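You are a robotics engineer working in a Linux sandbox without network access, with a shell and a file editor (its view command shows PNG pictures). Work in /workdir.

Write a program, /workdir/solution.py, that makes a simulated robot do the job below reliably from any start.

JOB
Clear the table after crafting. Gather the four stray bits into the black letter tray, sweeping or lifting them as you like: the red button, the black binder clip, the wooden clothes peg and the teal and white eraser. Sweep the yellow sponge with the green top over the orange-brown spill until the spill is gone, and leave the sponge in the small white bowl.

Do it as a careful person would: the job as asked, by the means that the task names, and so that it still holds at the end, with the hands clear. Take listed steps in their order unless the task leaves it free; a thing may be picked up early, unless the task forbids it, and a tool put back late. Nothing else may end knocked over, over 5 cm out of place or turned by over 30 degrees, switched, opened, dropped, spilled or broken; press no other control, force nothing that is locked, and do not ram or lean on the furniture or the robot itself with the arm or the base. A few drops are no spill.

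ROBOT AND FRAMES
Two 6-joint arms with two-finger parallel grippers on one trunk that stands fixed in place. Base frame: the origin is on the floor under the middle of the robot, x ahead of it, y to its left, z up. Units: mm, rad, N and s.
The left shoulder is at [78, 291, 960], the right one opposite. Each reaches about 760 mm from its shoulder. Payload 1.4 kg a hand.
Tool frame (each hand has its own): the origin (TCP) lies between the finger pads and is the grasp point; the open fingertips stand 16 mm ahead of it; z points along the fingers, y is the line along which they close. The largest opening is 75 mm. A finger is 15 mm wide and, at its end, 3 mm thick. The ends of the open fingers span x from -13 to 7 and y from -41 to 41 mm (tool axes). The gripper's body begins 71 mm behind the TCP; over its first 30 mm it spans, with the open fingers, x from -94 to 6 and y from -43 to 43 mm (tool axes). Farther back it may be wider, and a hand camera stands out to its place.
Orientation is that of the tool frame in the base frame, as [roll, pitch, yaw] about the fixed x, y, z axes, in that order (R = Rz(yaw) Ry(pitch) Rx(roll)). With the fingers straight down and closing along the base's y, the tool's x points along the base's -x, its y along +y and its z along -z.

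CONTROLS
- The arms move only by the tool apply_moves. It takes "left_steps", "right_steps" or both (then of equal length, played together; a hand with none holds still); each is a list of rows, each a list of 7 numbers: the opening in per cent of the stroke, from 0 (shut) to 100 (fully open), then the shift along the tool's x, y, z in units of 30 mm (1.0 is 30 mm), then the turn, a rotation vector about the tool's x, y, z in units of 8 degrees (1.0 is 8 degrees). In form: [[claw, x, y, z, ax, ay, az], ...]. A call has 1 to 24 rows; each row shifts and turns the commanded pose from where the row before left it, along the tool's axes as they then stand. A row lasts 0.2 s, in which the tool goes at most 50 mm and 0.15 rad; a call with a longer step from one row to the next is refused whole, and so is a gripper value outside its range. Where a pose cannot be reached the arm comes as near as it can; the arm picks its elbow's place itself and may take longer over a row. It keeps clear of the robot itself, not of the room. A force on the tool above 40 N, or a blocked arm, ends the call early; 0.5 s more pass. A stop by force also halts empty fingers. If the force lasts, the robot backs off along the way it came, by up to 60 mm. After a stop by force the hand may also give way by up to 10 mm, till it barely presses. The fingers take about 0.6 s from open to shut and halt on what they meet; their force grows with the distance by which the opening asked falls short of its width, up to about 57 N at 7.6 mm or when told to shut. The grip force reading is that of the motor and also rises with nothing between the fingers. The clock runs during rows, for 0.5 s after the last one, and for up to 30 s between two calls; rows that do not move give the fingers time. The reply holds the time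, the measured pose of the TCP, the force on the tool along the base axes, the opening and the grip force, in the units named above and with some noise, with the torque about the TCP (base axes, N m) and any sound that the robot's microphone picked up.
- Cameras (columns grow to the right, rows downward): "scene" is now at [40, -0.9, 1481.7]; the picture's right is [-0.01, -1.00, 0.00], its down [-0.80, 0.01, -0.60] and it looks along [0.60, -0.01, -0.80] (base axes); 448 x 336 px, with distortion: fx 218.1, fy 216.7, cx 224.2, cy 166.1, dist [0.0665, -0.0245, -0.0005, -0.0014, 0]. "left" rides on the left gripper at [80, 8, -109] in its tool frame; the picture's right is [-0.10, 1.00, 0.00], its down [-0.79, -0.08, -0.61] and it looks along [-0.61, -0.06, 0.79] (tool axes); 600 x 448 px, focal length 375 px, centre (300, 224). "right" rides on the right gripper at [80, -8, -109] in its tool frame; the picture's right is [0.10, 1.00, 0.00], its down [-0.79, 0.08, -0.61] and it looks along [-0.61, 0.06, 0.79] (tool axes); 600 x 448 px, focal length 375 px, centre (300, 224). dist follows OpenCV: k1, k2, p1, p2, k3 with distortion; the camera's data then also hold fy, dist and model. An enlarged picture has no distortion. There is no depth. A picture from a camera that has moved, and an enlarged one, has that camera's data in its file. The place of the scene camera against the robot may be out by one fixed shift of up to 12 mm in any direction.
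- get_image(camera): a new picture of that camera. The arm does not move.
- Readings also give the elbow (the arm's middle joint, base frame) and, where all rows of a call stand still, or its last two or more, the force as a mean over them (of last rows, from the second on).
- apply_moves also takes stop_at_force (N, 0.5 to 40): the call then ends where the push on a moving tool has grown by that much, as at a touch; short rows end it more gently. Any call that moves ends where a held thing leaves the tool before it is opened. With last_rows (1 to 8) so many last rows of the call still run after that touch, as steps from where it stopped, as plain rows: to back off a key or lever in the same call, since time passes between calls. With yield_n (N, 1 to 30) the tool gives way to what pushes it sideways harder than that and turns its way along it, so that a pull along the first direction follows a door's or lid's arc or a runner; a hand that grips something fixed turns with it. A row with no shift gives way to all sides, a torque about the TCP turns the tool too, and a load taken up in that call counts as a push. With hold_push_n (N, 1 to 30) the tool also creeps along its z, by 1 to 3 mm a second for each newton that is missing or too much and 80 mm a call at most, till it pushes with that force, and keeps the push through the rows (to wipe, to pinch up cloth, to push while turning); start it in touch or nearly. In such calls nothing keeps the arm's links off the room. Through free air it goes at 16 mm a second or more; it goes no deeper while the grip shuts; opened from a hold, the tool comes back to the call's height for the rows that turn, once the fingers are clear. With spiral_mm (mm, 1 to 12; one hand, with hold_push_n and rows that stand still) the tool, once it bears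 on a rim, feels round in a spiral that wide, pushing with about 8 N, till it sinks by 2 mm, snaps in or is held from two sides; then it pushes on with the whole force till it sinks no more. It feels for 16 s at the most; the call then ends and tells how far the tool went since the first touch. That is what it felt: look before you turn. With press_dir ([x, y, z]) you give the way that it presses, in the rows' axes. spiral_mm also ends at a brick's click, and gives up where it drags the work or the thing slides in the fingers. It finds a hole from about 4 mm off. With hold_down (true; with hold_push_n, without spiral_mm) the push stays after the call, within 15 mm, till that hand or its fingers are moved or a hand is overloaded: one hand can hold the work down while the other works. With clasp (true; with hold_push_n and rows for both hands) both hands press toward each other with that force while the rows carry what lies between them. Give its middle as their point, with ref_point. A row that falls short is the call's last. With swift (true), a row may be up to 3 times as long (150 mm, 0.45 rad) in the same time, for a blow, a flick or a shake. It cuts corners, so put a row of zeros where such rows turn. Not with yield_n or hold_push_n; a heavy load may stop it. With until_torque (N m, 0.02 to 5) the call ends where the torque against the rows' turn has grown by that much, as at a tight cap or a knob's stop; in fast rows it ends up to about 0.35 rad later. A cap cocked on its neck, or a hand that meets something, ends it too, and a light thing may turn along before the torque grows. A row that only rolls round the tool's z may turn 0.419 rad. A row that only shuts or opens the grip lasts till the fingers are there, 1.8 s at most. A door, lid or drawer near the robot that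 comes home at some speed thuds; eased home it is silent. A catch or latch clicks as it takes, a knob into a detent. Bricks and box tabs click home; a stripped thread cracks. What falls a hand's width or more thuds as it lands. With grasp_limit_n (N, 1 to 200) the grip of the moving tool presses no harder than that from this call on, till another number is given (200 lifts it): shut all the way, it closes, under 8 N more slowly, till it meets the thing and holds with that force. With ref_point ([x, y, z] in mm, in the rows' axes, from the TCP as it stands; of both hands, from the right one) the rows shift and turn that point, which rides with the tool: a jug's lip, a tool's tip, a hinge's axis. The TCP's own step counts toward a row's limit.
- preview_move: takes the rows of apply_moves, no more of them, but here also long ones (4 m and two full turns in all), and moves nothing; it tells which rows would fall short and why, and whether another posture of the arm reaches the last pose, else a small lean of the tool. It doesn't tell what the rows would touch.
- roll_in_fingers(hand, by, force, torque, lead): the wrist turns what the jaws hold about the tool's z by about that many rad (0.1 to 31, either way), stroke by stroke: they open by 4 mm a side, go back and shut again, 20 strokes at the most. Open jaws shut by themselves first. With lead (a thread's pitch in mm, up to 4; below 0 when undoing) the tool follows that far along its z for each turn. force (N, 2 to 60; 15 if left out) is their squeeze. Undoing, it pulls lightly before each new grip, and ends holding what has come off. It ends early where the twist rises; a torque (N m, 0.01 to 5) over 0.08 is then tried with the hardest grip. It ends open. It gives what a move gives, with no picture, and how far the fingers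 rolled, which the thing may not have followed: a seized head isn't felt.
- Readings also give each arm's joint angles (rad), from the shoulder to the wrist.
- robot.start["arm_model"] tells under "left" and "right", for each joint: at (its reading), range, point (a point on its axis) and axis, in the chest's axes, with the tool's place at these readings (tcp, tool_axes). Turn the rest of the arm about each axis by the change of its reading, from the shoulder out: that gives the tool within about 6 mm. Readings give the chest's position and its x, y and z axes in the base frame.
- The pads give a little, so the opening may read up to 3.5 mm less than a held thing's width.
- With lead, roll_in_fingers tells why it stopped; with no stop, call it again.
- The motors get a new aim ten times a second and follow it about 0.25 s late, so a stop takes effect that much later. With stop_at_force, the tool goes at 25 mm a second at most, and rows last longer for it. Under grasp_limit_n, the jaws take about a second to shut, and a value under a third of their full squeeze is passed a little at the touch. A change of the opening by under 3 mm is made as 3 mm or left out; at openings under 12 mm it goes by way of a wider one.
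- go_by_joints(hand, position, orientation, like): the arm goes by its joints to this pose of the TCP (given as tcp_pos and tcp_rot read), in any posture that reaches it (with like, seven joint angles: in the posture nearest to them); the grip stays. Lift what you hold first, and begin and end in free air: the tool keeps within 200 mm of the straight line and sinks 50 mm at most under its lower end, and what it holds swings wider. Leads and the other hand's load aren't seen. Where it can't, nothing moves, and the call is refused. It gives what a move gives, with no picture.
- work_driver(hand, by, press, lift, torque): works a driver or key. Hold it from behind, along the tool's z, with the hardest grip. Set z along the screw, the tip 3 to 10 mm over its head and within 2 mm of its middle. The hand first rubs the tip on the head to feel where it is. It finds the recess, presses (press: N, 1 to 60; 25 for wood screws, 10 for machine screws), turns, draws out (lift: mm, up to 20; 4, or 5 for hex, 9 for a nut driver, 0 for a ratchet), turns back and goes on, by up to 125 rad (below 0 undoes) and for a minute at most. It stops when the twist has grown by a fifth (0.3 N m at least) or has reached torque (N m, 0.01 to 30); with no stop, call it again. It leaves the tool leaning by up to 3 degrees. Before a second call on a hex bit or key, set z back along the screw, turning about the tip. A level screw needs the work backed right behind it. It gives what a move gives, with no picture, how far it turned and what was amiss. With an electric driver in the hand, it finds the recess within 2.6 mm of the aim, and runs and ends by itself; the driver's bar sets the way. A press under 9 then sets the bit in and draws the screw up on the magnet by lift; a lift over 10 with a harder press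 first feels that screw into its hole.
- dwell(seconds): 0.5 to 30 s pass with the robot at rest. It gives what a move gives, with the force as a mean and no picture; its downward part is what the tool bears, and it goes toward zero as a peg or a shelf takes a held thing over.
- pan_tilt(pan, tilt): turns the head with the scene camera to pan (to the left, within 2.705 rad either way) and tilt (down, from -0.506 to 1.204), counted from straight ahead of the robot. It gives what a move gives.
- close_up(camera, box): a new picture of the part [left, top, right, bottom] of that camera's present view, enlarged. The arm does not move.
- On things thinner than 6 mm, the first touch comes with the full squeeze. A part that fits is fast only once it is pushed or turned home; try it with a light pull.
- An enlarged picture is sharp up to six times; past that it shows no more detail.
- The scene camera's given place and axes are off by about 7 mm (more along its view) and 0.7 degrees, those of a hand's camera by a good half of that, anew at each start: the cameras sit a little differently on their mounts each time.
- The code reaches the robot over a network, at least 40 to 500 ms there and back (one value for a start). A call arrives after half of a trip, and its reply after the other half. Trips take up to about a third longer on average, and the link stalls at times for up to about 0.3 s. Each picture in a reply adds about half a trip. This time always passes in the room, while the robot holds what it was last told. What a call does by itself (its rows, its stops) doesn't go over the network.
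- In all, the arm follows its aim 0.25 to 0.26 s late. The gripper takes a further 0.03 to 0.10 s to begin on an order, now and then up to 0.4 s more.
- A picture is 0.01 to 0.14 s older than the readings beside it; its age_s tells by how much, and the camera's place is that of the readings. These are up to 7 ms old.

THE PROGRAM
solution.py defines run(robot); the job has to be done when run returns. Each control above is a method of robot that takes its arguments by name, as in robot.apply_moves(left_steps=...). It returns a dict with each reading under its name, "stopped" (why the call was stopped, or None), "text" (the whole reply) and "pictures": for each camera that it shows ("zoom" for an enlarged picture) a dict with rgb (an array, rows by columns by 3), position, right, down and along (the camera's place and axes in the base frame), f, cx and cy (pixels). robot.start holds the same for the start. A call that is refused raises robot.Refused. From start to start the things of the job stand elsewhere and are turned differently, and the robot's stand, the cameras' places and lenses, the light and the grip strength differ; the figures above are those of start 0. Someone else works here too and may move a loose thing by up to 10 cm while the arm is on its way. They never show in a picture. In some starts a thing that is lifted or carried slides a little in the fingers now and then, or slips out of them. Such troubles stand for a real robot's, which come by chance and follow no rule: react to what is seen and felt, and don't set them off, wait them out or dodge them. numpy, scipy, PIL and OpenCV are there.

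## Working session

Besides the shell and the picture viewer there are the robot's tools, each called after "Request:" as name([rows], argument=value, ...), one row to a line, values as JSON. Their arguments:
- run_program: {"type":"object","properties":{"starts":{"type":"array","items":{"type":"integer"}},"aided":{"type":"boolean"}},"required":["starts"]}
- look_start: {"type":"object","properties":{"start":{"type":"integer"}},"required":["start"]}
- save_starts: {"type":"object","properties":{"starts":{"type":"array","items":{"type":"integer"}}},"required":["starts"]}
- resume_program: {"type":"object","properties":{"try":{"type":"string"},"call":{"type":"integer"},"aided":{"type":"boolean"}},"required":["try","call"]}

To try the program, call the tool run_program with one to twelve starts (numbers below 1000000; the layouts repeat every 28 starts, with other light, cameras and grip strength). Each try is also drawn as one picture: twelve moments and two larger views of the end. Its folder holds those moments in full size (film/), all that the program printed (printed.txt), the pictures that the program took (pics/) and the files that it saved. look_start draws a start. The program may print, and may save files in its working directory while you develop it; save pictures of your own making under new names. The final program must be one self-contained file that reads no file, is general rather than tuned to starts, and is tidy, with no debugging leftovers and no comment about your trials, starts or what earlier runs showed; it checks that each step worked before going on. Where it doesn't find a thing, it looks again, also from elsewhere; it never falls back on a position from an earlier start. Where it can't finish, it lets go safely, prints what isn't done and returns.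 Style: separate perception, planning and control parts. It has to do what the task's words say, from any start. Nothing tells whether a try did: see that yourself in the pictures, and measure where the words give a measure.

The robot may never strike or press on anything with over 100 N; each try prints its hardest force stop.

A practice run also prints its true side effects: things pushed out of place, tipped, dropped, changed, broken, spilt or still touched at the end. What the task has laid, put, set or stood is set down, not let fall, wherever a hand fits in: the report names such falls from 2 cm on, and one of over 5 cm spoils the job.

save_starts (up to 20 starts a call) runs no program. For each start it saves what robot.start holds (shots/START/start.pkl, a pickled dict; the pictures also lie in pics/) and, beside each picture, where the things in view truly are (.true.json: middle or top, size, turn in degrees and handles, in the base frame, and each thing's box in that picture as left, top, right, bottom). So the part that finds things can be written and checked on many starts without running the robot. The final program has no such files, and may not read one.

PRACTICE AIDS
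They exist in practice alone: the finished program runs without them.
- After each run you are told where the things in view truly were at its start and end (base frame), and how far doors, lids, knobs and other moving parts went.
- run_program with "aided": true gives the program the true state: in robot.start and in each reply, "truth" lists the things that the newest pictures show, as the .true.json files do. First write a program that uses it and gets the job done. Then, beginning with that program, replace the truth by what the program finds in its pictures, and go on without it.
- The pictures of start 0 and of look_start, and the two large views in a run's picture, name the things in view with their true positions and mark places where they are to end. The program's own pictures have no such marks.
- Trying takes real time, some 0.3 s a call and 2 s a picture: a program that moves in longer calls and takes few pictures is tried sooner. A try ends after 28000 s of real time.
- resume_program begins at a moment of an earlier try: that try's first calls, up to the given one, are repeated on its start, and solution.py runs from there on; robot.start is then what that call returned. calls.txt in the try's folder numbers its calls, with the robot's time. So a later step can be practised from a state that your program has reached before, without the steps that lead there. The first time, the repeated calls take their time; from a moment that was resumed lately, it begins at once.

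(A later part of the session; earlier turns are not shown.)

```bash
cd /workdir/dev; cat p4_move.py; cat p3_plan.py
```

```text
# ======================================================================================
# Control
# ======================================================================================


class Setback(Exception):
    """A step did not work."""


class Arm:
    """Moves one arm to true poses. Each move starts from the measured pose, so it takes up earlier errors."""
    ROW_SHIFT, ROW_TURN, MOST_ROWS = 30.0, np.radians(8.0), 24
    RUN_UP = np.array([0.014, 0.035, 0.03, -0.025, 0.01, 0.018])     # more than each joint's play
    SWERVE = 6.0                                                     # toward the shoulder, on turning to rise
    CREEP = 3.5                                                      # mm a row when feeling for a touch

    def __init__(self, robot, readings, side, kinematics):
        self.robot, self.readings, self.side, self.kinematics = robot, readings, side, kinematics
        self.claw = 100.0
        self.opened = STROKE        # the gap that the fingers were last opened to
        self.grip = None            # while a thing is carried

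    @property
    def read_pose(self):
        return (np.array(self.readings[f"{self.side}_tcp_pos"]),
                Rotation.from_euler("xyz", self.readings[f"{self.side}_tcp_rot"]).as_matrix())

    @property
    def joints(self):
        near = np.array(self.readings[f"{self.side}_joint angles"])[Kinematics.USED]
        return self.kinematics.joints_of_reading(self.read_pose, near)

    @property
    def pose(self):
        return self.kinematics.true_pose(self.joints)

    @property
    def gap(self):
        return self.readings[f"{self.side}_finger_gap"]

    @property
    def holds(self):
        """Whether something keeps the fingers from closing as far as they are told."""
        if self.grip is None:
            return False
        pressing = self.readings[f"{self.side}_grip_force"] > 3.0
        return self.gap > self.grip.shut_to + 2.0 or (self.grip.shut_to > 0.0 and pressing)

    def play(self, steps, **options):
        """Plays rows of six numbers each. The gap, not the robot's alarm, decides whether a thing is lost."""
        for first in range(0, len(steps), self.MOST_ROWS):
            rows = [[self.claw, *map(float, step)] for step in steps[first:first + self.MOST_ROWS]]
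            try:
                self.readings.update(self.robot.apply_moves(**{f"{self.side}_steps": rows}, **options))
            except self.robot.Refused as refusal:
                raise Setback(f"a move was refused ({refusal})") from refusal
            stopped = self.readings["stopped"]
            if self.grip is not None and not self.holds:
                self.grip = None
                raise Setback("it has slipped from the fingers")
            if stopped and "left the tool" not in stopped:
                raise Setback(f"the {self.side} arm was {stopped}")
            if stopped:
                return

    def joints_for(self, pose):
        joints, reached = self.kinematics.reach(pose, within=12.0)
        if not reached:
            raise Setback("a pose is out of reach")
        return joints

    def steps(self, start, goal, pace):
        """Rows that follow the joints' own way between two postures, easing in and out, but never sag."""
        for count in range(1, 200):
            shares = (1 - np.cos(np.linspace(0, np.pi, count + 1))) / 2
            positions, rotations = self.kinematics.read_pose(start + np.outer(shares, goal - start))
            positions[:, 2] = np.maximum(positions[:, 2], np.interp(shares, (0, 1), positions[[0, -1], 2]))
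            shifts = np.einsum("nij,ni->nj", rotations[:-1], np.diff(positions, axis=0))
            turns = turn_vector(rotations[:-1].transpose(0, 2, 1) @ rotations[1:])
            if np.linalg.norm(shifts, axis=1).max() <= pace and np.linalg.norm(turns, axis=1).max() <= 0.14:
                break
        return np.c_[shifts / self.ROW_SHIFT, turns / self.ROW_TURN]

    def off(self, pose):
        return np.linalg.norm(self.pose[0] - pose[0])

    def go(self, pose, pace=45.0, within=8.0):
        goal = self.joints_for(pose)
        for _ in range(5):
            self.play(self.steps(self.joints, goal, pace))
            if self.off(pose) < within and not self.readings["stopped"]:
                return
        if self.off(pose) > 20.0:
            raise Setback(f"the {self.side} arm does not get where it is sent")

    def settle(self, pose, within=1.5):
        """Comes down to a pose exactly. Every joint arrives from one side, so its friction lags alike each time."""
        goal = self.joints_for(pose)
        for _ in range(4):
            self.play(np.r_[self.steps(self.joints, goal - self.RUN_UP, 20.0), np.zeros((1, 6)),
                            self.steps(goal - self.RUN_UP, goal, 10.0)])
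            if self.off(pose) < within:
                return

    def slide(self, shift, pace, **options):
        """Shifts the commanded pose without correcting it, as is right while contact bends the wrist."""
        count = int(np.ceil(np.linalg.norm(shift) / pace))
        step = np.r_[self.pose[1].T @ shift / (count * self.ROW_SHIFT), np.zeros(3)]
        self.play(np.tile(step, (count, 1)), **options)

    def rise_to(self, height):
        for _ in range(5):
            missing = height - self.pose[0][2]
            if missing < 4.0:
                return
            self.slide(UP * missing, 15.0)

    def draw_up(self, height):
        """Lifts the hand plumb after it has come down, against the inward swerve that the joints' friction gives."""
        self.slide(UP * height + heading(self.kinematics.azimuth(self.pose[0])) * self.SWERVE, 8.0)

    def ease_up(self, height):
        """Takes the hand's weight off what it bears on, and lifts it by about this much."""
        goal = self.pose[0][2] + height
        for _ in range(6):
            if self.pose[0][2] < goal:
                self.slide(UP * 2.5, 2.5)

    def pressing(self, force):
        return {"hold_push_n": force, "press_dir": [float(part) for part in -self.pose[1].T @ UP]}

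    def touch_down(self, force, expected, lowest):
        """Creeps down till the tool bears on something, or till the TCP is at `lowest`; returns its height."""
        for _ in range(20):
            height = self.pose[0][2]
            rows = int(np.clip((height - expected) / self.CREEP, 4, self.MOST_ROWS))
            self.play(np.zeros((rows, 6)), **self.pressing(force))
            if height - self.pose[0][2] < 1.2 or self.pose[0][2] < lowest:
                break
        return self.pose[0][2]

    def open_to(self, gap):
        self.opened, self.grip = min(float(gap), STROKE), None
        self.claw = 100.0 * self.opened / STROKE
        self.play(np.zeros((1, 6)))

    def shut(self, grip):
        """Closes the fingers with a grip's force; true if they hold something of the right width."""
        self.claw = 100.0 * grip.shut_to / STROKE
        self.play(np.zeros((1, 6)), grasp_limit_n=grip.force)
        self.play(np.zeros((2, 6)))
        self.grip = grip
        if not self.holds or self.gap > grip.widest:
            self.grip = None
        return self.holds


class Cameras:
    """Takes pictures and hands them on as views, together with the arms' readings."""
    HEAD_TILT = 1.0

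    def __init__(self, robot, readings, arms, calibration):
        self.robot, self.arms, self.calibration = robot, arms, calibration
        readings.update(robot.pan_tilt(pan=0.0, tilt=self.HEAD_TILT))
        self.overview = robot.get_image(camera="scene")["pictures"]["scene"]

    def view(self, source, picture, rgb, missing, focal, centre):
        joints = {side: arm.joints for side, arm in self.arms.items()}
        if source in joints:
            joints[source] = self.calibration.joints_at_picture(source, picture, joints[source])
        gaps = {side: arm.gap for side, arm in self.arms.items()}
        return View(source, rgb, missing, focal, np.array(centre), camera_pose(picture), joints, gaps)

    def from_hand(self, side):
        picture = self.robot.get_image(camera=side)["pictures"][side]
        missing = np.zeros(picture["rgb"].shape[:2], bool)
        return self.view(side, picture, picture["rgb"], missing, picture["f"], (picture["cx"], picture["cy"]))

    def from_head(self, area, tiles=1):
        """An enlarged view of the table between the bounds ((x, x), (y, y)), made of tiles side by side."""
        overview = self.overview
        position, axes = camera_pose(overview)
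        corners = (np.array([(x, y, TABLE_Z) for x in area[0] for y in area[1]]) - position) @ axes
        pixels = overview["f"] * corners[:, :2] / corners[:, 2:] + (overview["cx"], overview["cy"])
        (left, top), (right, bottom) = np.clip([pixels.min(axis=0), pixels.max(axis=0)], 3,
                                               np.array(overview["rgb"].shape[1::-1]) - 3)
        cuts = np.linspace(left, right, tiles + 1)
        boxes = [[int(a - 3), int(top), int(b + 3), int(bottom)] for a, b in zip(cuts, cuts[1:])]
        pictures = [self.robot.close_up(camera="scene", box=box)["pictures"]["zoom"] for box in boxes]
        return self.view("scene", pictures[0], *stitched(pictures))


# ======================================================================================
# Planning
# ======================================================================================

HOVER = 95.0                # lifted by this much, fingers and held things clear the tray's walls
SKIM = 25.0                 # the sponge is lifted by this much between strokes
LET_GO = 14.0               # the fingers open by this much to let go of a bit
SPONGE_SLANT = 0.38         # of the sponge at rest in the bowl
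SPONGE_BED = (29.0, 16.0)   # its low edge then lies this far from the bowl's axis, and this high
OVER_BOWL = 75.0            # lifted by this much from there, the fingers clear the sponge's high end
SIGHT_LINE = np.array([-0.37, 0.0, 0.93])      # from a hand's camera past its fingertips, in tool axes
CAMERA_ON_TOOL = np.array([80.0, 0.0, -110.0])


def raised(pose, height):
    return pose[0] + UP * height, pose[1]


def leaning_out(arm, point, angles):
    """Turns that swing downward fingers away from the shoulder, which lets the arm reach farther."""
    return turn(-np.multiply.outer(angles, heading(arm.azimuth(point) + np.pi / 2)))


def hovering(pose):
    """The pose above or below this one at which the fingertips are at the height for travelling."""
    return raised(pose, TABLE_Z + HOVER - pose[0][2] - TIP * pose[1][2, 2])


def parking_pose(side):
    """Beside the robot, out of the head's view of the table."""
    outward = 1.0 if side == "left" else -1.0
    return np.array([200.0, outward * 570.0, TABLE_Z + 210.0]), turn_z(outward * 0.5) @ DOWN


def hand_points(gap):
    """Points on the underside of the hand, in the tool frame; closest together near the fingertips."""
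    points = [HAND_BODY[HAND_BODY[:, 2] > -100], HAND_CAMERA[HAND_CAMERA[:, 2] > -100]]
    points = [part[np.unique(np.round(part / 20), axis=0, return_index=True)[1]] for part in points]
    for side in (-1, 1):
        tip, root = finger_corners(gap, side)[:8].reshape(2, 2, 2, 3)
        for share in (0.0, 0.06, 0.13, 0.22, 0.33, 0.45, 0.6, 0.8, 1.0):
            heel, edge = tip + share * (root - tip)
            points += list(np.linspace(heel, edge, 2 + int(7 * share)))
    return np.concatenate(points)


def clearance(points, obstacles):
    """Least distance of each set of points to the obstacles."""
    return np.min([np.full(points.shape[:-2], 100.0)] + [o.distance(points).min(axis=-1) for o in obstacles], axis=0)


def best_in_reach(arm, poses, scores, shifts=(UP * HOVER,)):
    """Index of the best-scoring pose that the arm reaches, also when it is shifted in these ways; or None."""
    order = np.argsort(-scores)[:np.sum(np.isfinite(scores))]
    for batch in np.array_split(order, len(order) // 300 + 1) if len(order) else ():
        worth = scores[batch].copy()
        for shift in (0.0, *shifts):
            joints, reached = arm.reach((poses[0][batch] + shift, poses[1][batch]))
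            worth = np.where(reached, worth - 3.0 * np.maximum(0.9 - joints[:, 2], 0.0), -np.inf)
        if np.isfinite(worth.max()):
            return batch[np.argmax(worth)]
    return None


def plan_view(arm, point, swivel, distance):
    """A pose from which the hand's camera sees a point, with the hand turned by `swivel` from the arm's line."""
    leans, swivels = combinations(np.arange(0.0, 0.9, 0.07), swivel * np.array([1.0, 0.7, 0.4]))
    rotations = leaning_out(arm, point, leans) @ turn_z(arm.azimuth(point) + swivels) @ DOWN
    positions = point - rotations @ (CAMERA_ON_TOOL + distance * SIGHT_LINE)
    lowest = placed(hand_points(STROKE), (positions, rotations))[..., 2].min(axis=1)
    positions[:, 2] += np.maximum(TABLE_Z + HOVER + 5.0 - lowest, 0.0)
    best = best_in_reach(arm, (positions, rotations), -8.0 * leans - 3.0 * np.abs(swivels - swivel), shifts=())
    return None if best is None else (positions[best], rotations[best])


def plan_touch(arm, spots, near, obstacles):
    """An upright tool pose with the open fingers on one of these spots of the table, near a point; or None."""
    spot, swivels = combinations(np.arange(len(spots)), (-1.2, 0.0, 1.2))
    poses = spots[spot] + UP * TIP, turn_z(arm.azimuth(spots[spot]) + swivels) @ DOWN
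    free = clearance(placed(hand_points(STROKE), poses), obstacles) > 25.0
    best = best_in_reach(arm, poses, np.where(free, -0.05 * np.linalg.norm(spots[spot] - near, axis=1), -np.inf))
    return None if best is None else (poses[0][best], poses[1][best])


def search_points(side):
    """Points that together show one half of the table, also where the tray hides it from the head."""
    outward = 1.0 if side == "left" else -1.0
    return [np.array([x, outward * y, TABLE_Z])
            for x, y in ((420, 420), (400, 190), (470, 20), (590, 190), (700, 60), (640, 380))]


@dataclass(frozen=True)
class Grip:
    """How a thing may be taken."""
    offsets: tuple      # places for the pads along its length, counted from the best one
    ways: int           # number of evenly spread hand yaws that suit it
    openings: tuple     # the widest is best
    widest: float       # fingers that hold it properly are no farther apart
    most_roll: float    # sideways lean of the hand at which both fingers still meet it
    force: float
    fuss: float = 1.0   # how much a lean of the hand counts against a grasp
    tips: float = 0.0   # height of the fingertips above the table
    shut_to: float = 0.0


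GRIPS = {
    "button": Grip((0.0,), 24, (40.0, 32.0), 26.0, 0.0, 20.0, fuss=3.0),
    "clip": Grip((0.0,), 2, (48.0, 38.0), 31.0, 0.35, 12.0),
    "peg": Grip((0.0, 10.0, -10.0, 18.0), 2, (36.0, 26.0), 22.0, 0.3, 15.0),
    "eraser": Grip((0.0, -10.0, 10.0), 2, (46.0, 34.0), 28.0, 0.25, 20.0),
    "sponge": Grip((0.0,), 2, (STROKE,), 66.0, 0.15, 9.0, tips=9.0, shut_to=24.0),
}
HAND_TURNS = np.linspace(-np.pi, np.pi, 24, endpoint=False)


@dataclass(eq=False)
class Grasp:
    thing: Thing
    pose: tuple
    opening: float
    room: float

    def is_like(self, other):
        return (self.opening == other.opening and np.linalg.norm(self.pose[0] - other.pose[0]) < 14.0
                and np.linalg.norm(turn_vector(self.pose[1].T @ other.pose[1])) < 0.2)

    def room_from(self, obstacles):
        return clearance(placed(hand_points(self.opening), self.pose), obstacles)

    def carried_to(self, feet, turns, tilt=np.eye(3)):
        """Tool poses that set the held thing on these points, turned by these angles and then tilted."""
        rotations = tilt @ turn_z(turns)
        return feet + rotations @ (self.pose[0] - self.thing.foot), rotations @ self.pose[1]

    def thing_at(self, pose):
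        """The held thing, with the tool at this pose."""
        rotation = pose[1] @ self.pose[1].T
        foot = pose[0] + rotation @ (self.thing.foot - self.pose[0])
        return replace(self.thing, place=np.r_[foot[:2], self.thing.yaw + turn_vector(rotation)[2]], floor=foot[2])

    def points(self):
        """The undersides of the hand and of the held thing, in the tool frame."""
        corners = self.thing.shape.body[:24]
        underside = self.thing.to_base(np.concatenate([corners * (share, 1, 1) for share in (1.0, 0.6, 0.2)]))
        return np.r_[hand_points(self.opening), (underside - self.pose[0]) @ self.pose[1]]


def pad_middles(leans, height):
    """For each lean of the hand, the middle of that part of a finger's face which meets a thing of this height."""
    face = np.array([(x, 0.0, TIP - back) for back in np.arange(0.0, 25.0, 0.5) for x in np.arange(-4.0 - back, 7.0)])
    heights = leans[:, 2] @ face.T
    meets = heights < heights.min(axis=1, keepdims=True) + height
    return meets @ face / meets.sum(axis=1, keepdims=True)


def plan_grasp(arm, thing, obstacles, table_edge, like=None, bound_for=()):
    """The grasp with most room, the best view and least lean, or None.

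    Given tool axes `like`, it prefers a hand turned alike. Given points `bound_for`, it prefers a lean
    with which the arm can also hold the thing upright there, turned in many ways.
    """
    grip = GRIPS[thing.name]
    pitches, rolls = combinations(np.linspace(-0.7, 0.7, 15), np.unique(np.linspace(-1, 1, 9) * grip.most_roll))
    leans = DOWN @ turn(np.outer(pitches, (0, 1, 0))) @ turn(np.outer(rolls, (1, 0, 0)))
    merits = -grip.fuss * (9.0 * np.abs(pitches) + 16.0 * np.abs(rolls))
    for point in bound_for:
        turned = turn_z(HAND_TURNS)[:, None] @ leans
        merits += 4.0 * np.sqrt(np.minimum(arm.reach((point - TIP * turned[..., 2], turned))[1].sum(axis=0), 5))

    offsets, yaws, lean, openings = combinations(
        grip.offsets, thing.yaw + np.arange(grip.ways) * 2 * np.pi / grip.ways, np.arange(len(leans)), grip.openings)
    rotations = turn_z(yaws) @ leans[lean]
    pads = pad_middles(leans, min(thing.shape.size[2], 17.0))[lean]
    positions = thing.to_base(np.outer(thing.shape.hold + offsets, (1, 0, 0))) - (rotations @ pads[..., None])[..., 0]
    rooms, over_edge = np.zeros(len(yaws)), np.zeros(len(yaws))
    for opening in grip.openings:
        these = openings == opening
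        tips = placed(tip_corners(opening), (positions[these], rotations[these])).min(axis=1)
        positions[these, 2] += thing.floor + grip.tips - tips[:, 2]
        over_edge[these] = tips[:, 0] < table_edge + 4.0
        points = placed(hand_points(opening), (positions[these], rotations[these]))
        rooms[these] = np.where(points[..., 2].min(axis=1) < thing.floor - 0.1, -100.0, clearance(points, obstacles))
    to_camera = positions + rotations @ CAMERA_ON_TOOL + UP * thing.shape.size[2] - thing.middle
    views = clearance(thing.middle + to_camera[:, None] * np.linspace(0.15, 0.6, 8)[:, None], obstacles)
    scores = (np.minimum(rooms, 14.0) + 2.0 * np.minimum(rooms, 5.0) + 0.6 * np.clip(views, 0.0, 14.0) + merits[lean]
              - 0.15 * np.abs(offsets) + 0.4 * openings - 6.0 * over_edge)
    if like is not None:
        scores -= 12.0 * np.linalg.norm(turn_vector(like.T @ rotations), axis=1)
    best = best_in_reach(arm, (positions, rotations), np.where(rooms > -2.0, scores, -np.inf))
    return None if best is None else Grasp(thing, (positions[best], rotations[best]), openings[best], rooms[best])


def plan_hover(arm, grasp):
    """A pose high over a grasp, turned alike, from which the camera sees the whole thing."""
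    position, rotation = raised(grasp.pose, HOVER)
    to_thing, way = grasp.thing.middle - position - rotation @ CAMERA_ON_TOOL, rotation @ SIGHT_LINE
    aside = to_thing - way * to_thing[2] / way[2]
    poses = [(position + share * aside, rotation) for share in (1.0, 0.5)]
    return next((pose for pose in poses if arm.reach(pose)[1]), (position, rotation))


def plan_shove(arm, thing, way, distance):
    """Tool poses by which the open fingers, passing over small things, slide the tray or the bowl; or None."""
    yaws, leans = combinations(np.arctan2(way[1], way[0]) + HAND_TURNS, np.arange(0.0, 0.65, 0.1))
    rotations = leaning_out(arm, thing.foot - way * thing.shape.size[1] / 2, leans) @ turn_z(yaws) @ DOWN
    touches = thing.foot + UP * 36.0 - way * 300.0 - TIP * rotations[..., 2]
    for _ in range(8):
        touches += np.outer(clearance(placed(hand_points(STROKE), (touches, rotations)), [thing]), way)
    path = np.outer((-15.0, distance, distance - 25.0), way)
    best = best_in_reach(arm, (touches, rotations), touches @ way - 20.0 * leans, shifts=(*path, path[0] + UP * 60.0))
    return None if best is None else [(touches[best] + shift, rotations[best]) for shift in path]


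def plan_tray_place(arm, grasp, tray, gathered):
    """A tool pose that sets the held bit well inside the tray, apart from the bits already there."""
    along, across, turns = combinations(np.linspace(-90, 90, 10), np.linspace(-60, 60, 7), HAND_TURNS)
    feet = tray.to_base(np.c_[along, across, np.full(len(along), WALL)])
    for tilt in leaning_out(arm, tray.foot, np.arange(0.0, 0.65, 0.15)):
        poses = grasp.carried_to(feet, turns, tilt)
        poses[0][:, 2] += feet[:, 2] - placed(grasp.points(), poses)[..., 2].min(axis=1)
        points = placed(grasp.points(), poses)
        rooms = np.minimum(tray.distance(points, from_inside=True).min(axis=1), clearance(points, gathered) + 5.0)
        scores = (np.minimum(rooms, 30.0) - 1.5 * np.abs(turns) - 0.04 * np.abs(along)
                  - 0.02 * np.linalg.norm(feet - grasp.thing.foot, axis=1))
        best = best_in_reach(arm, poses, np.where(rooms > 10.0, scores, -np.inf))
        if best is not None:
            return poses[0][best], poses[1][best]
    return None


def tray_goals(arm, tray):
    """A point over the near part of the tray, which a bit has to be brought to."""
    return [] if tray is None else [tray.foot - 45.0 * heading(arm.azimuth(tray.foot)) + UP * HOVER]


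def sponge_goals(arm, stain, bowl):
    """The farthest points that the sponge has to be brought to."""
    goals = [] if bowl is None else [bowl.foot - 30.0 * heading(arm.azimuth(bowl.foot)) + UP * HOVER]
    if stain is not None and len(stain):
        middle = stain.mean(axis=0)
        goals.append(middle + 45.0 * heading(arm.azimuth(middle)) + UP * SKIM)
    return goals


def plan_strokes(arm, grasp, stain, obstacles, table_edge):
    """Pairs of tool poses between which the held sponge passes over all points of a stain.

    The strokes run away from the shoulder where they can, because the soft wrist drags less that way.
    """
    length, width, _ = grasp.thing.shape.size
    outward = heading(arm.azimuth(stain.mean(axis=0)))
    options, leads = [], (1.0, 0.3, -0.4)
    for hand_turn, endways, lead_in, lead_out, trust in product(HAND_TURNS, (0, 1), leads, leads, (0.4, 0.7)):
        way = heading(grasp.thing.yaw + hand_turn + (0.0 if endways else np.pi / 2))
        way *= 1.0 if way @ outward > 0 else -1.0
        across = np.cross(UP, way)
        depth, breadth = (length, width) if endways else (width, length)
        along, beside = stain @ way, stain @ across
        spread = max(np.ptp(beside) - trust * breadth, 10.0)      # only the sponge's middle is trusted to wipe
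        lanes = (beside.min() + beside.max()) / 2 + spread * np.linspace(-0.5, 0.5, 3 + int(spread / breadth))
        first = along.min() - lead_in * depth / 2
        last = max(along.max() + lead_out * depth / 2, first + 30.0)
        feet = lanes[:, None, None] * across + np.linspace(first, last, 4)[:, None] * way + UP * TABLE_Z
        poses = grasp.carried_to(feet, hand_turn)
        room = clearance(placed(grasp.points(), poses), obstacles).min()
        if room > 4.0 and feet[..., 0].min() > table_edge + 15.0:
            score = (min(room, 25.0) + 3.0 * (lead_in + lead_out) + 5.0 * (way @ outward) - 4.0 * endways
                     - 0.7 * abs(hand_turn) - 40.0 * trust)
            options.append((score, poses[0][:, [0, -1]], poses[1]))
    for _, ends, rotation in sorted(options, key=lambda option: -option[0]):
        trial = np.r_[ends, ends + UP * SKIM, ends[:, [0, 0]] + UP * HOVER].reshape(-1, 3)
        if arm.reach((trial, np.broadcast_to(rotation, (len(trial), 3, 3))))[1].all():
            return [((start, rotation), (end, rotation)) for start, end in ends]
    return None


def plan_aside(arm, grasp, table_edge):
    """A tool pose that holds a thing out of the head's way, yet over the table in case it slips; or None."""
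    ahead, across, turns = combinations((90.0, 60.0, 120.0), (540.0, 500.0), HAND_TURNS)
    feet = np.c_[table_edge + ahead, np.sign(arm.points[0, 1]) * across, np.full(len(ahead), TABLE_Z + HOVER)]
    poses = grasp.carried_to(feet, turns)
    best = best_in_reach(arm, poses, 0.05 * (across - np.abs(ahead - 90.0)) - np.abs(turns), shifts=())
    return None if best is None else (poses[0][best], poses[1][best])


def plan_bowl_place(arm, grasp, bowl, obstacles):
    """A tool pose that beds the sponge in the bowl, or None. Being too long to lie flat, it goes in aslant."""
    turns, ends, leans = combinations(HAND_TURNS, (0.0, np.pi), np.arange(0.0, 0.4, 0.06))
    to_high_end = heading(grasp.thing.yaw + turns + ends)
    tilts = leaning_out(arm, bowl.foot, leans) @ turn(SPONGE_SLANT * np.cross(to_high_end, UP))
    lengthwise = (tilts @ to_high_end[..., None])[..., 0]
    low_edges = bowl.foot - to_high_end * SPONGE_BED[0] + UP * SPONGE_BED[1]
    poses = grasp.carried_to(low_edges + lengthwise * grasp.thing.shape.size[0] / 2, turns, tilts)
    points = placed(hand_points(STROKE), raised(poses, -5.0))
    off_wall = np.maximum(bowl.distance(points), bowl.distance(points, from_inside=True))
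    rooms = np.minimum(clearance(points, obstacles), np.minimum(off_wall, points[..., 2] - TABLE_Z - 10.0).min(axis=1))
    scores = (2.0 * np.minimum(rooms, 8.0) - 40.0 * leans - 80.0 * np.maximum(0.3 - lengthwise[:, 2], 0.0)
              - 0.5 * np.abs(turns) - 10.0 * poses[1][:, 2, 2])
    best = best_in_reach(arm, poses, scores, shifts=(UP * -8.0, UP * OVER_BOWL))
    return None if best is None else (poses[0][best], poses[1][best])
```

```bash
cd /workdir/dev; cat > t_slip.py <<'E'
import pickle,sys,numpy as np
run,name,a,b=sys.argv[1],sys.argv[2],int(sys.argv[3]),int(sys.argv[4])
L=pickle.load(open('../runs/'+run+'/log.pkl','rb'))
for i in range(a,b):
    n,kw,r=L[i]
    t=[t for t in r.get('truth') or [] if t['name']==name]
    print(i,n,len(kw.get('left_steps',[])),{k:v for k,v in kw.items() if 'steps' not in k and k!='press_dir'},r.get('clock'),r.get('left_tcp_pos'),r.get('left_finger_gap'),r.get('left_grip_force'),r.get('stopped'),[(x['centre'],x.get('yaw'),x.get('tilt')) for x in t])
    if r.get('text') and ('hear' in r['text'] or 'thud' in r['text'] or 'sound' in r['text']): print('    ',[l for l in r['text'].split('\n') if 'thud' in l or 'sound' in l or 'hear' in l])
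E
python3 t_slip.py 037_start55 button 88 106; echo; python3 t_slip.py 037_start48 "clothes peg" 138 152; echo; python3 t_slip.py 037_start44 eraser 158 205
```

```text
88 apply_moves 1 {} 155.9 [590.8, 109.9, 868.7] 39.9 0.1 None [([587.0, 110.0, 762.0], -87.0, 0)]
89 apply_moves 10 {} 158.5 [591.8, 109.4, 795.4] 39.9 0.0 None [([587.0, 110.0, 762.0], -87.0, 0)]
90 apply_moves 8 {} 160.6 [589.0, 110.0, 791.7] 39.9 0.1 None [([587.0, 110.0, 762.0], -87.0, 0)]
91 apply_moves 8 {} 162.8 [589.9, 109.7, 793.4] 39.9 0.1 None [([587.0, 110.0, 762.0], -87.0, 0)]
92 get_image 0 {'camera': 'left'} None None None None None [([587.0, 110.0, 762.0], -87.0, 0)]
93 apply_moves 4 {'hold_push_n': 2.0} 164.5 [590.3, 109.5, 783.7] 39.9 0.0 None [([587.0, 110.0, 762.0], -87.0, 0)]
94 apply_moves 4 {'hold_push_n': 2.0} 165.9 [590.5, 109.0, 779.8] 40.3 0.4 None [([587.0, 110.0, 762.0], -87.0, 0)]
95 apply_moves 4 {'hold_push_n': 2.0} 167.2 [590.5, 109.1, 779.6] 40.3 0.7 None [([587.0, 110.0, 762.0], -87.0, 0)]
96 apply_moves 1 {'grasp_limit_n': 20.0} 169.4 [594.6, 107.1, 779.7] 20.1 16.1 None [([594.0, 112.0, 762.0], -88.0, 2)]
97 apply_moves 2 {} 170.4 [594.7, 107.1, 779.7] 20.1 15.9 None [([594.0, 112.0, 762.0], -88.0, 2)]
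98 apply_moves 6 {} 172.2 [582.9, 109.3, 839.1] 20.1 16.2 None [([581.0, 114.0, 820.0], -88.0, 2)]
99 apply_moves 2 {} 173.2 [582.1, 109.6, 870.3] 20.1 16.8 None [([580.0, 114.0, 851.0], -88.0, 2)]
100 apply_moves 10 {} 176.3 [523.3, -60.7, 869.4] 0.0 12.9 stopped in row 9 (left hand): the held thing left the tool; the commanded pose is now the measured one [([542.0, -47.0, 766.0], 74.0, 0)]
101 apply_moves 1 {} 177.4 [523.1, -61.0, 870.7] 74.9 0.1 None [([542.0, -47.0, 766.0], 74.0, 0)]
102 apply_moves 24 {} 182.9 [267.8, 563.6, 953.1] 74.9 0.1 None [([542.0, -47.0, 766.0], 74.0, 0)]
103 apply_moves 7 {} 184.9 [189.4, 567.8, 965.6] 74.9 0.0 None [([542.0, -47.0, 766.0], 74.0, 0)]
104 close_up 0 {'camera': 'scene', 'box': [66, 119, 178, 223]} None None None None None [([542.0, -47.0, 766.0], 74.0, 0)]
105 close_up 0 {'camera': 'scene', 'box': [172, 119, 285, 223]} None None None None None [([542.0, -47.0, 766.0], 74.0, 0)]

138 get_image 0 {'camera': 'left'} None None None None None [([489.0, 284.0, 765.0], 75.0, 0)]
139 apply_moves 10 {} 264.4 [488.5, 295.8, 807.4] 36.6 0.1 None [([489.0, 284.0, 765.0], 75.0, 0)]
140 apply_moves 6 {} 266.4 [485.4, 294.6, 798.9] 36.6 0.0 None [([489.0, 284.0, 765.0], 75.0, 0)]
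141 get_image 0 {'camera': 'left'} None None None None None [([489.0, 284.0, 765.0], 75.0, 0)]
142 apply_moves 5 {'hold_push_n': 2.0} 268.9 [485.4, 294.4, 784.4] 36.6 0.0 None [([489.0, 284.0, 765.0], 75.0, 0)]
143 apply_moves 4 {'hold_push_n': 2.0} 270.5 [486.4, 294.3, 777.0] 36.6 0.3 None [([489.0, 284.0, 765.0], 75.0, 0)]
144 apply_moves 4 {'hold_push_n': 2.0} 272.2 [486.4, 294.4, 776.7] 36.6 0.4 None [([489.0, 284.0, 765.0], 75.0, 0)]
145 apply_moves 1 {'grasp_limit_n': 15.0} 274.8 [481.7, 296.1, 776.0] 12.9 12.6 None [([485.0, 285.0, 765.0], 75.0, 0)]
146 apply_moves 2 {} 276.0 [481.7, 296.1, 776.0] 12.9 12.3 None [([485.0, 285.0, 765.0], 75.0, 0)]
147 apply_moves 7 {} 278.6 [475.4, 297.3, 851.8] 0.0 8.2 stopped in row 7 (left hand): the held thing left the tool; the commanded pose is now the measured one [([480.0, 268.0, 765.0], 82.0, 180)]
148 apply_moves 2 {} 279.8 [471.5, 297.4, 867.9] 0.0 7.5 None [([480.0, 268.0, 765.0], 82.0, 180)]
149 apply_moves 1 {} 280.8 [471.0, 298.7, 874.9] 0.0 8.1 None [([480.0, 268.0, 765.0], 82.0, 180)]
150 apply_moves 1 {} 282.1 [471.7, 298.6, 878.1] 74.4 0.2 None [([480.0, 268.0, 765.0], 82.0, 180)]
151 apply_moves 24 {} 287.8 [202.3, 588.4, 966.0] 74.4 0.1 None [([480.0, 268.0, 765.0], 82.0, 180)]

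158 apply_moves 10 {} 275.4 [384.0, 399.0, 802.4] 46.2 0.0 None [([382.0, 400.0, 766.0], 50.0, 0)]
159 apply_moves 6 {} 277.2 [383.1, 397.1, 798.0] 46.2 0.1 None [([382.0, 400.0, 766.0], 50.0, 0)]
160 apply_moves 6 {} 279.0 [382.0, 398.2, 796.7] 46.2 0.1 None [([382.0, 400.0, 766.0], 50.0, 0)]
161 get_image 0 {'camera': 'left'} None None None None None [([382.0, 400.0, 766.0], 50.0, 0)]
162 apply_moves 6 {'hold_push_n': 2.0} 281.1 [381.4, 397.1, 784.3] 46.2 0.0 None [([382.0, 400.0, 766.0], 50.0, 0)]
163 apply_moves 4 {'hold_push_n': 2.0} 282.4 [381.3, 397.1, 777.1] 46.2 0.1 None [([382.0, 400.0, 766.0], 50.0, 0)]
164 apply_moves 4 {'hold_push_n': 2.0} 283.8 [381.5, 397.0, 776.6] 46.2 0.0 None [([382.0, 400.0, 766.0], 50.0, 0)]
165 apply_moves 1 {'grasp_limit_n': 20.0} 288.6 [381.6, 397.6, 776.6] 21.3 15.5 None [([382.0, 400.0, 766.0], 49.0, 0)]
166 apply_moves 2 {} 291.6 [382.3, 397.2, 776.6] 21.3 15.7 None [([382.0, 400.0, 766.0], 49.0, 0)]
167 apply_moves 7 {} 294.1 [380.6, 397.3, 825.1] 0.0 40.8 stopped in row 5 (left hand): the held thing left the tool; the commanded pose is now the measured one [([378.0, 397.0, 766.0], 45.0, 0)]
168 apply_moves 3 {} 295.3 [380.0, 397.5, 864.3] 0.0 40.9 None [([378.0, 397.0, 766.0], 45.0, 0)]
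169 apply_moves 1 {} 296.1 [380.7, 397.7, 869.7] 0.0 40.4 None [([378.0, 397.0, 766.0], 45.0, 0)]
170 apply_moves 1 {} 297.3 [380.9, 397.6, 872.2] 74.9 0.0 None [([378.0, 397.0, 766.0], 45.0, 0)]
171 apply_moves 9 {} 299.7 [210.9, 555.8, 966.9] 74.9 0.1 None [([378.0, 397.0, 766.0], 45.0, 0)]
172 close_up 0 {'camera': 'scene', 'box': [49, 114, 173, 229]} None None None None None [([378.0, 397.0, 766.0], 45.0, 0)]
173 close_up 0 {'camera': 'scene', 'box': [167, 114, 291, 229]} None None None None None [([378.0, 397.0, 766.0], 45.0, 0)]
174 close_up 0 {'camera': 'scene', 'box': [285, 114, 409, 229]} None None None None None [([378.0, 397.0, 766.0], 45.0, 0)]
175 apply_moves 9 {} 304.8 [376.7, 395.7, 881.5] 74.9 0.1 None [([378.0, 397.0, 766.0], 45.0, 0)]
176 apply_moves 1 {} 305.6 [376.5, 391.3, 869.4] 74.9 0.1 None [([378.0, 397.0, 766.0], 45.0, 0)]
177 apply_moves 1 {} 308.2 [375.0, 391.6, 867.5] 45.1 0.1 None [([378.0, 397.0, 766.0], 45.0, 0)]
178 get_image 0 {'camera': 'left'} None None None None None [([378.0, 397.0, 766.0], 45.0, 0)]
179 apply_moves 9 {} 311.3 [380.2, 394.5, 799.5] 45.1 0.1 None [([378.0, 397.0, 766.0], 45.0, 0)]
180 apply_moves 6 {} 313.1 [377.4, 392.8, 796.1] 45.1 0.1 None [([378.0, 397.0, 766.0], 45.0, 0)]
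181 get_image 0 {'camera': 'left'} None None None None None [([378.0, 397.0, 766.0], 45.0, 0)]
182 apply_moves 6 {'hold_push_n': 2.0} 315.1 [377.3, 392.4, 784.8] 45.1 0.0 None [([378.0, 397.0, 766.0], 45.0, 0)]
183 apply_moves 4 {'hold_push_n': 2.0} 316.6 [376.9, 392.4, 776.9] 45.1 0.0 None [([378.0, 397.0, 766.0], 45.0, 0)]
184 apply_moves 4 {'hold_push_n': 2.0} 318.0 [377.2, 392.4, 776.3] 45.1 0.0 None [([378.0, 397.0, 766.0], 45.0, 0)]
185 apply_moves 1 {'grasp_limit_n': 20.0} 320.6 [377.4, 392.9, 776.2] 21.3 16.3 None [([378.0, 397.0, 766.0], 45.0, 0)]
186 apply_moves 2 {} 321.6 [377.4, 392.9, 776.2] 21.3 15.6 None [([378.0, 397.0, 766.0], 45.0, 0)]
187 apply_moves 7 {} 324.1 [377.6, 393.5, 848.3] 0.0 41.2 stopped in row 7 (left hand): the held thing left the tool; the commanded pose is now the measured one [([365.0, 406.0, 766.0], 70.0, 0)]
188 apply_moves 2 {} 325.1 [375.9, 392.6, 864.3] 0.0 40.6 None [([365.0, 406.0, 766.0], 70.0, 0)]
189 apply_moves 1 {} 325.9 [376.9, 393.3, 870.7] 0.0 40.5 None [([365.0, 406.0, 766.0], 70.0, 0)]
190 apply_moves 1 {} 327.1 [376.7, 392.9, 872.4] 74.9 0.1 None [([365.0, 406.0, 766.0], 70.0, 0)]
191 apply_moves 9 {} 329.7 [211.1, 556.5, 968.2] 74.9 0.1 None [([365.0, 406.0, 766.0], 70.0, 0)]
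192 close_up 0 {'camera': 'scene', 'box': [49, 114, 173, 229]} None None None None None [([365.0, 406.0, 766.0], 70.0, 0)]
193 close_up 0 {'camera': 'scene', 'box': [167, 114, 291, 229]} None None None None None [([365.0, 406.0, 766.0], 70.0, 0)]
194 close_up 0 {'camera': 'scene', 'box': [285, 114, 409, 229]} None None None None None [([365.0, 406.0, 766.0], 70.0, 0)]
195 apply_moves 9 {} 334.8 [368.6, 403.6, 880.4] 74.9 0.1 None [([365.0, 406.0, 766.0], 70.0, 0)]
196 apply_moves 1 {} 335.6 [365.4, 399.9, 869.6] 74.9 0.2 None [([365.0, 406.0, 766.0], 70.0, 0)]
197 apply_moves 1 {} 338.4 [366.4, 400.9, 868.1] 47.9 0.0 None [([365.0, 406.0, 766.0], 70.0, 0)]
198 get_image 0 {'camera': 'left'} None None None None None [([365.0, 406.0, 766.0], 70.0, 0)]
199 apply_moves 9 {} 341.5 [364.5, 400.4, 797.7] 44.8 0.1 None [([365.0, 406.0, 766.0], 70.0, 0)]
200 apply_moves 7 {} 343.5 [366.7, 403.6, 798.4] 44.8 0.0 None [([365.0, 406.0, 766.0], 70.0, 0)]
201 apply_moves 6 {} 345.3 [365.8, 401.8, 795.9] 44.8 0.1 None [([365.0, 406.0, 766.0], 70.0, 0)]
202 get_image 0 {'camera': 'left'} None None None None None [([365.0, 406.0, 766.0], 70.0, 0)]
203 apply_moves 6 {'hold_push_n': 2.0} 347.3 [365.4, 400.9, 784.8] 44.8 0.1 None [([365.0, 406.0, 766.0], 70.0, 0)]
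204 apply_moves 4 {'hold_push_n': 2.0} 348.7 [364.2, 400.3, 777.3] 44.8 0.2 None [([365.0, 406.0, 766.0], 70.0, 0)]
```

```bash
cd /workdir; sed -n '/use_sponge/,$p' runs/037_start45/trace.txt | cut -c1-170 | grep -v '^  [a-z]' ; sed -n '/use_sponge/,$p' runs/037_start44/trace.txt | cut -c1-170 | grep -v '^  [a-z]'; ls runs/037_start44; python3 - <<'E'
import pickle
L=pickle.load(open('runs/037_start44/log.pkl','rb'))
print(L[167][2]['text'])
E
```

```text
[215] use_sponge []
[228] wipe []
[299] check_spill []
      left 28
[303] wipe []
[372] check_spill []
      left 0
[375] put_in_bowl []
[391] survey []
      {'tray': [510.0, 28.0], 'bowl': [575.0, -244.0], 'sponge': [575.0, -233.0]} in tray ['button', 'clip', 'peg', 'eraser'] True
[229] use_sponge []
[238] survey []
      {'tray': [449.0, 1.0], 'bowl': [524.0, -363.0], 'sponge': [340.0, -430.0]} in tray ['button', 'clip', 'peg', 'eraser'] False
[252] wipe []
[332] check_spill []
      left 99
[337] wipe []
[407] check_spill []
      left 0
[411] put_in_bowl []
[429] survey []
      {'tray': [449.0, 1.0], 'bowl': [523.0, -363.0], 'sponge': [525.0, -348.0]} in tray ['button', 'clip', 'peg', 'eraser'] True
[443] survey []
      {'tray': [450.0, -30.0], 'bowl': [523.0, -363.0], 'sponge': [525.0, -348.0]} in tray ['button', 'clip', 'peg', 'eraser'] True
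calls.txt
film
film.png
log.pkl
pics
printed.txt
solution.py
trace.txt
views.pkl
clock: 294.1
left_tcp_pos: [380.6, 397.3, 825.1]
left_tcp_rot: [3.126, -0.079, -2.293]
left_contact_force: [0.3, 0.1, -0.2]
left_torque: [0.02, 0.03, 0.01]
left_finger_gap: 0.0
left_grip_force: 40.8
left_joint angles: [-0.367, 0.595, 0.0, 1.7, 0.923, 1.548, 0.48]
left_elbow: [216.9, 360.0, 1179.1]
right_tcp_pos: [202.0, -562.0, 979.4]
right_tcp_rot: [3.11, -0.052, 2.679]
right_contact_force: [0.7, -0.9, -0.1]
right_torque: [0.0, -0.01, -0.01]
right_finger_gap: 74.9
right_grip_force: 0.1
right_joint angles: [-0.998, 0.298, 0.0, 1.496, 1.41, 1.571, -0.536]
right_elbow: [113.0, -381.9, 1212.0]
left joints allow a turn about the tool's z of: [2.618, -1.571]
chest position: [-0.1, -0.0, 960.0]
chest axes: [[1.0, 0.0, 0.0], [0.0, 1.0, 0.0], [0.0, 0.0, 1.0]]
head pan, tilt: [0.0, 1.0]
stopped in row 5 (left hand): the held thing left the tool; the commanded pose is now the measured one
```

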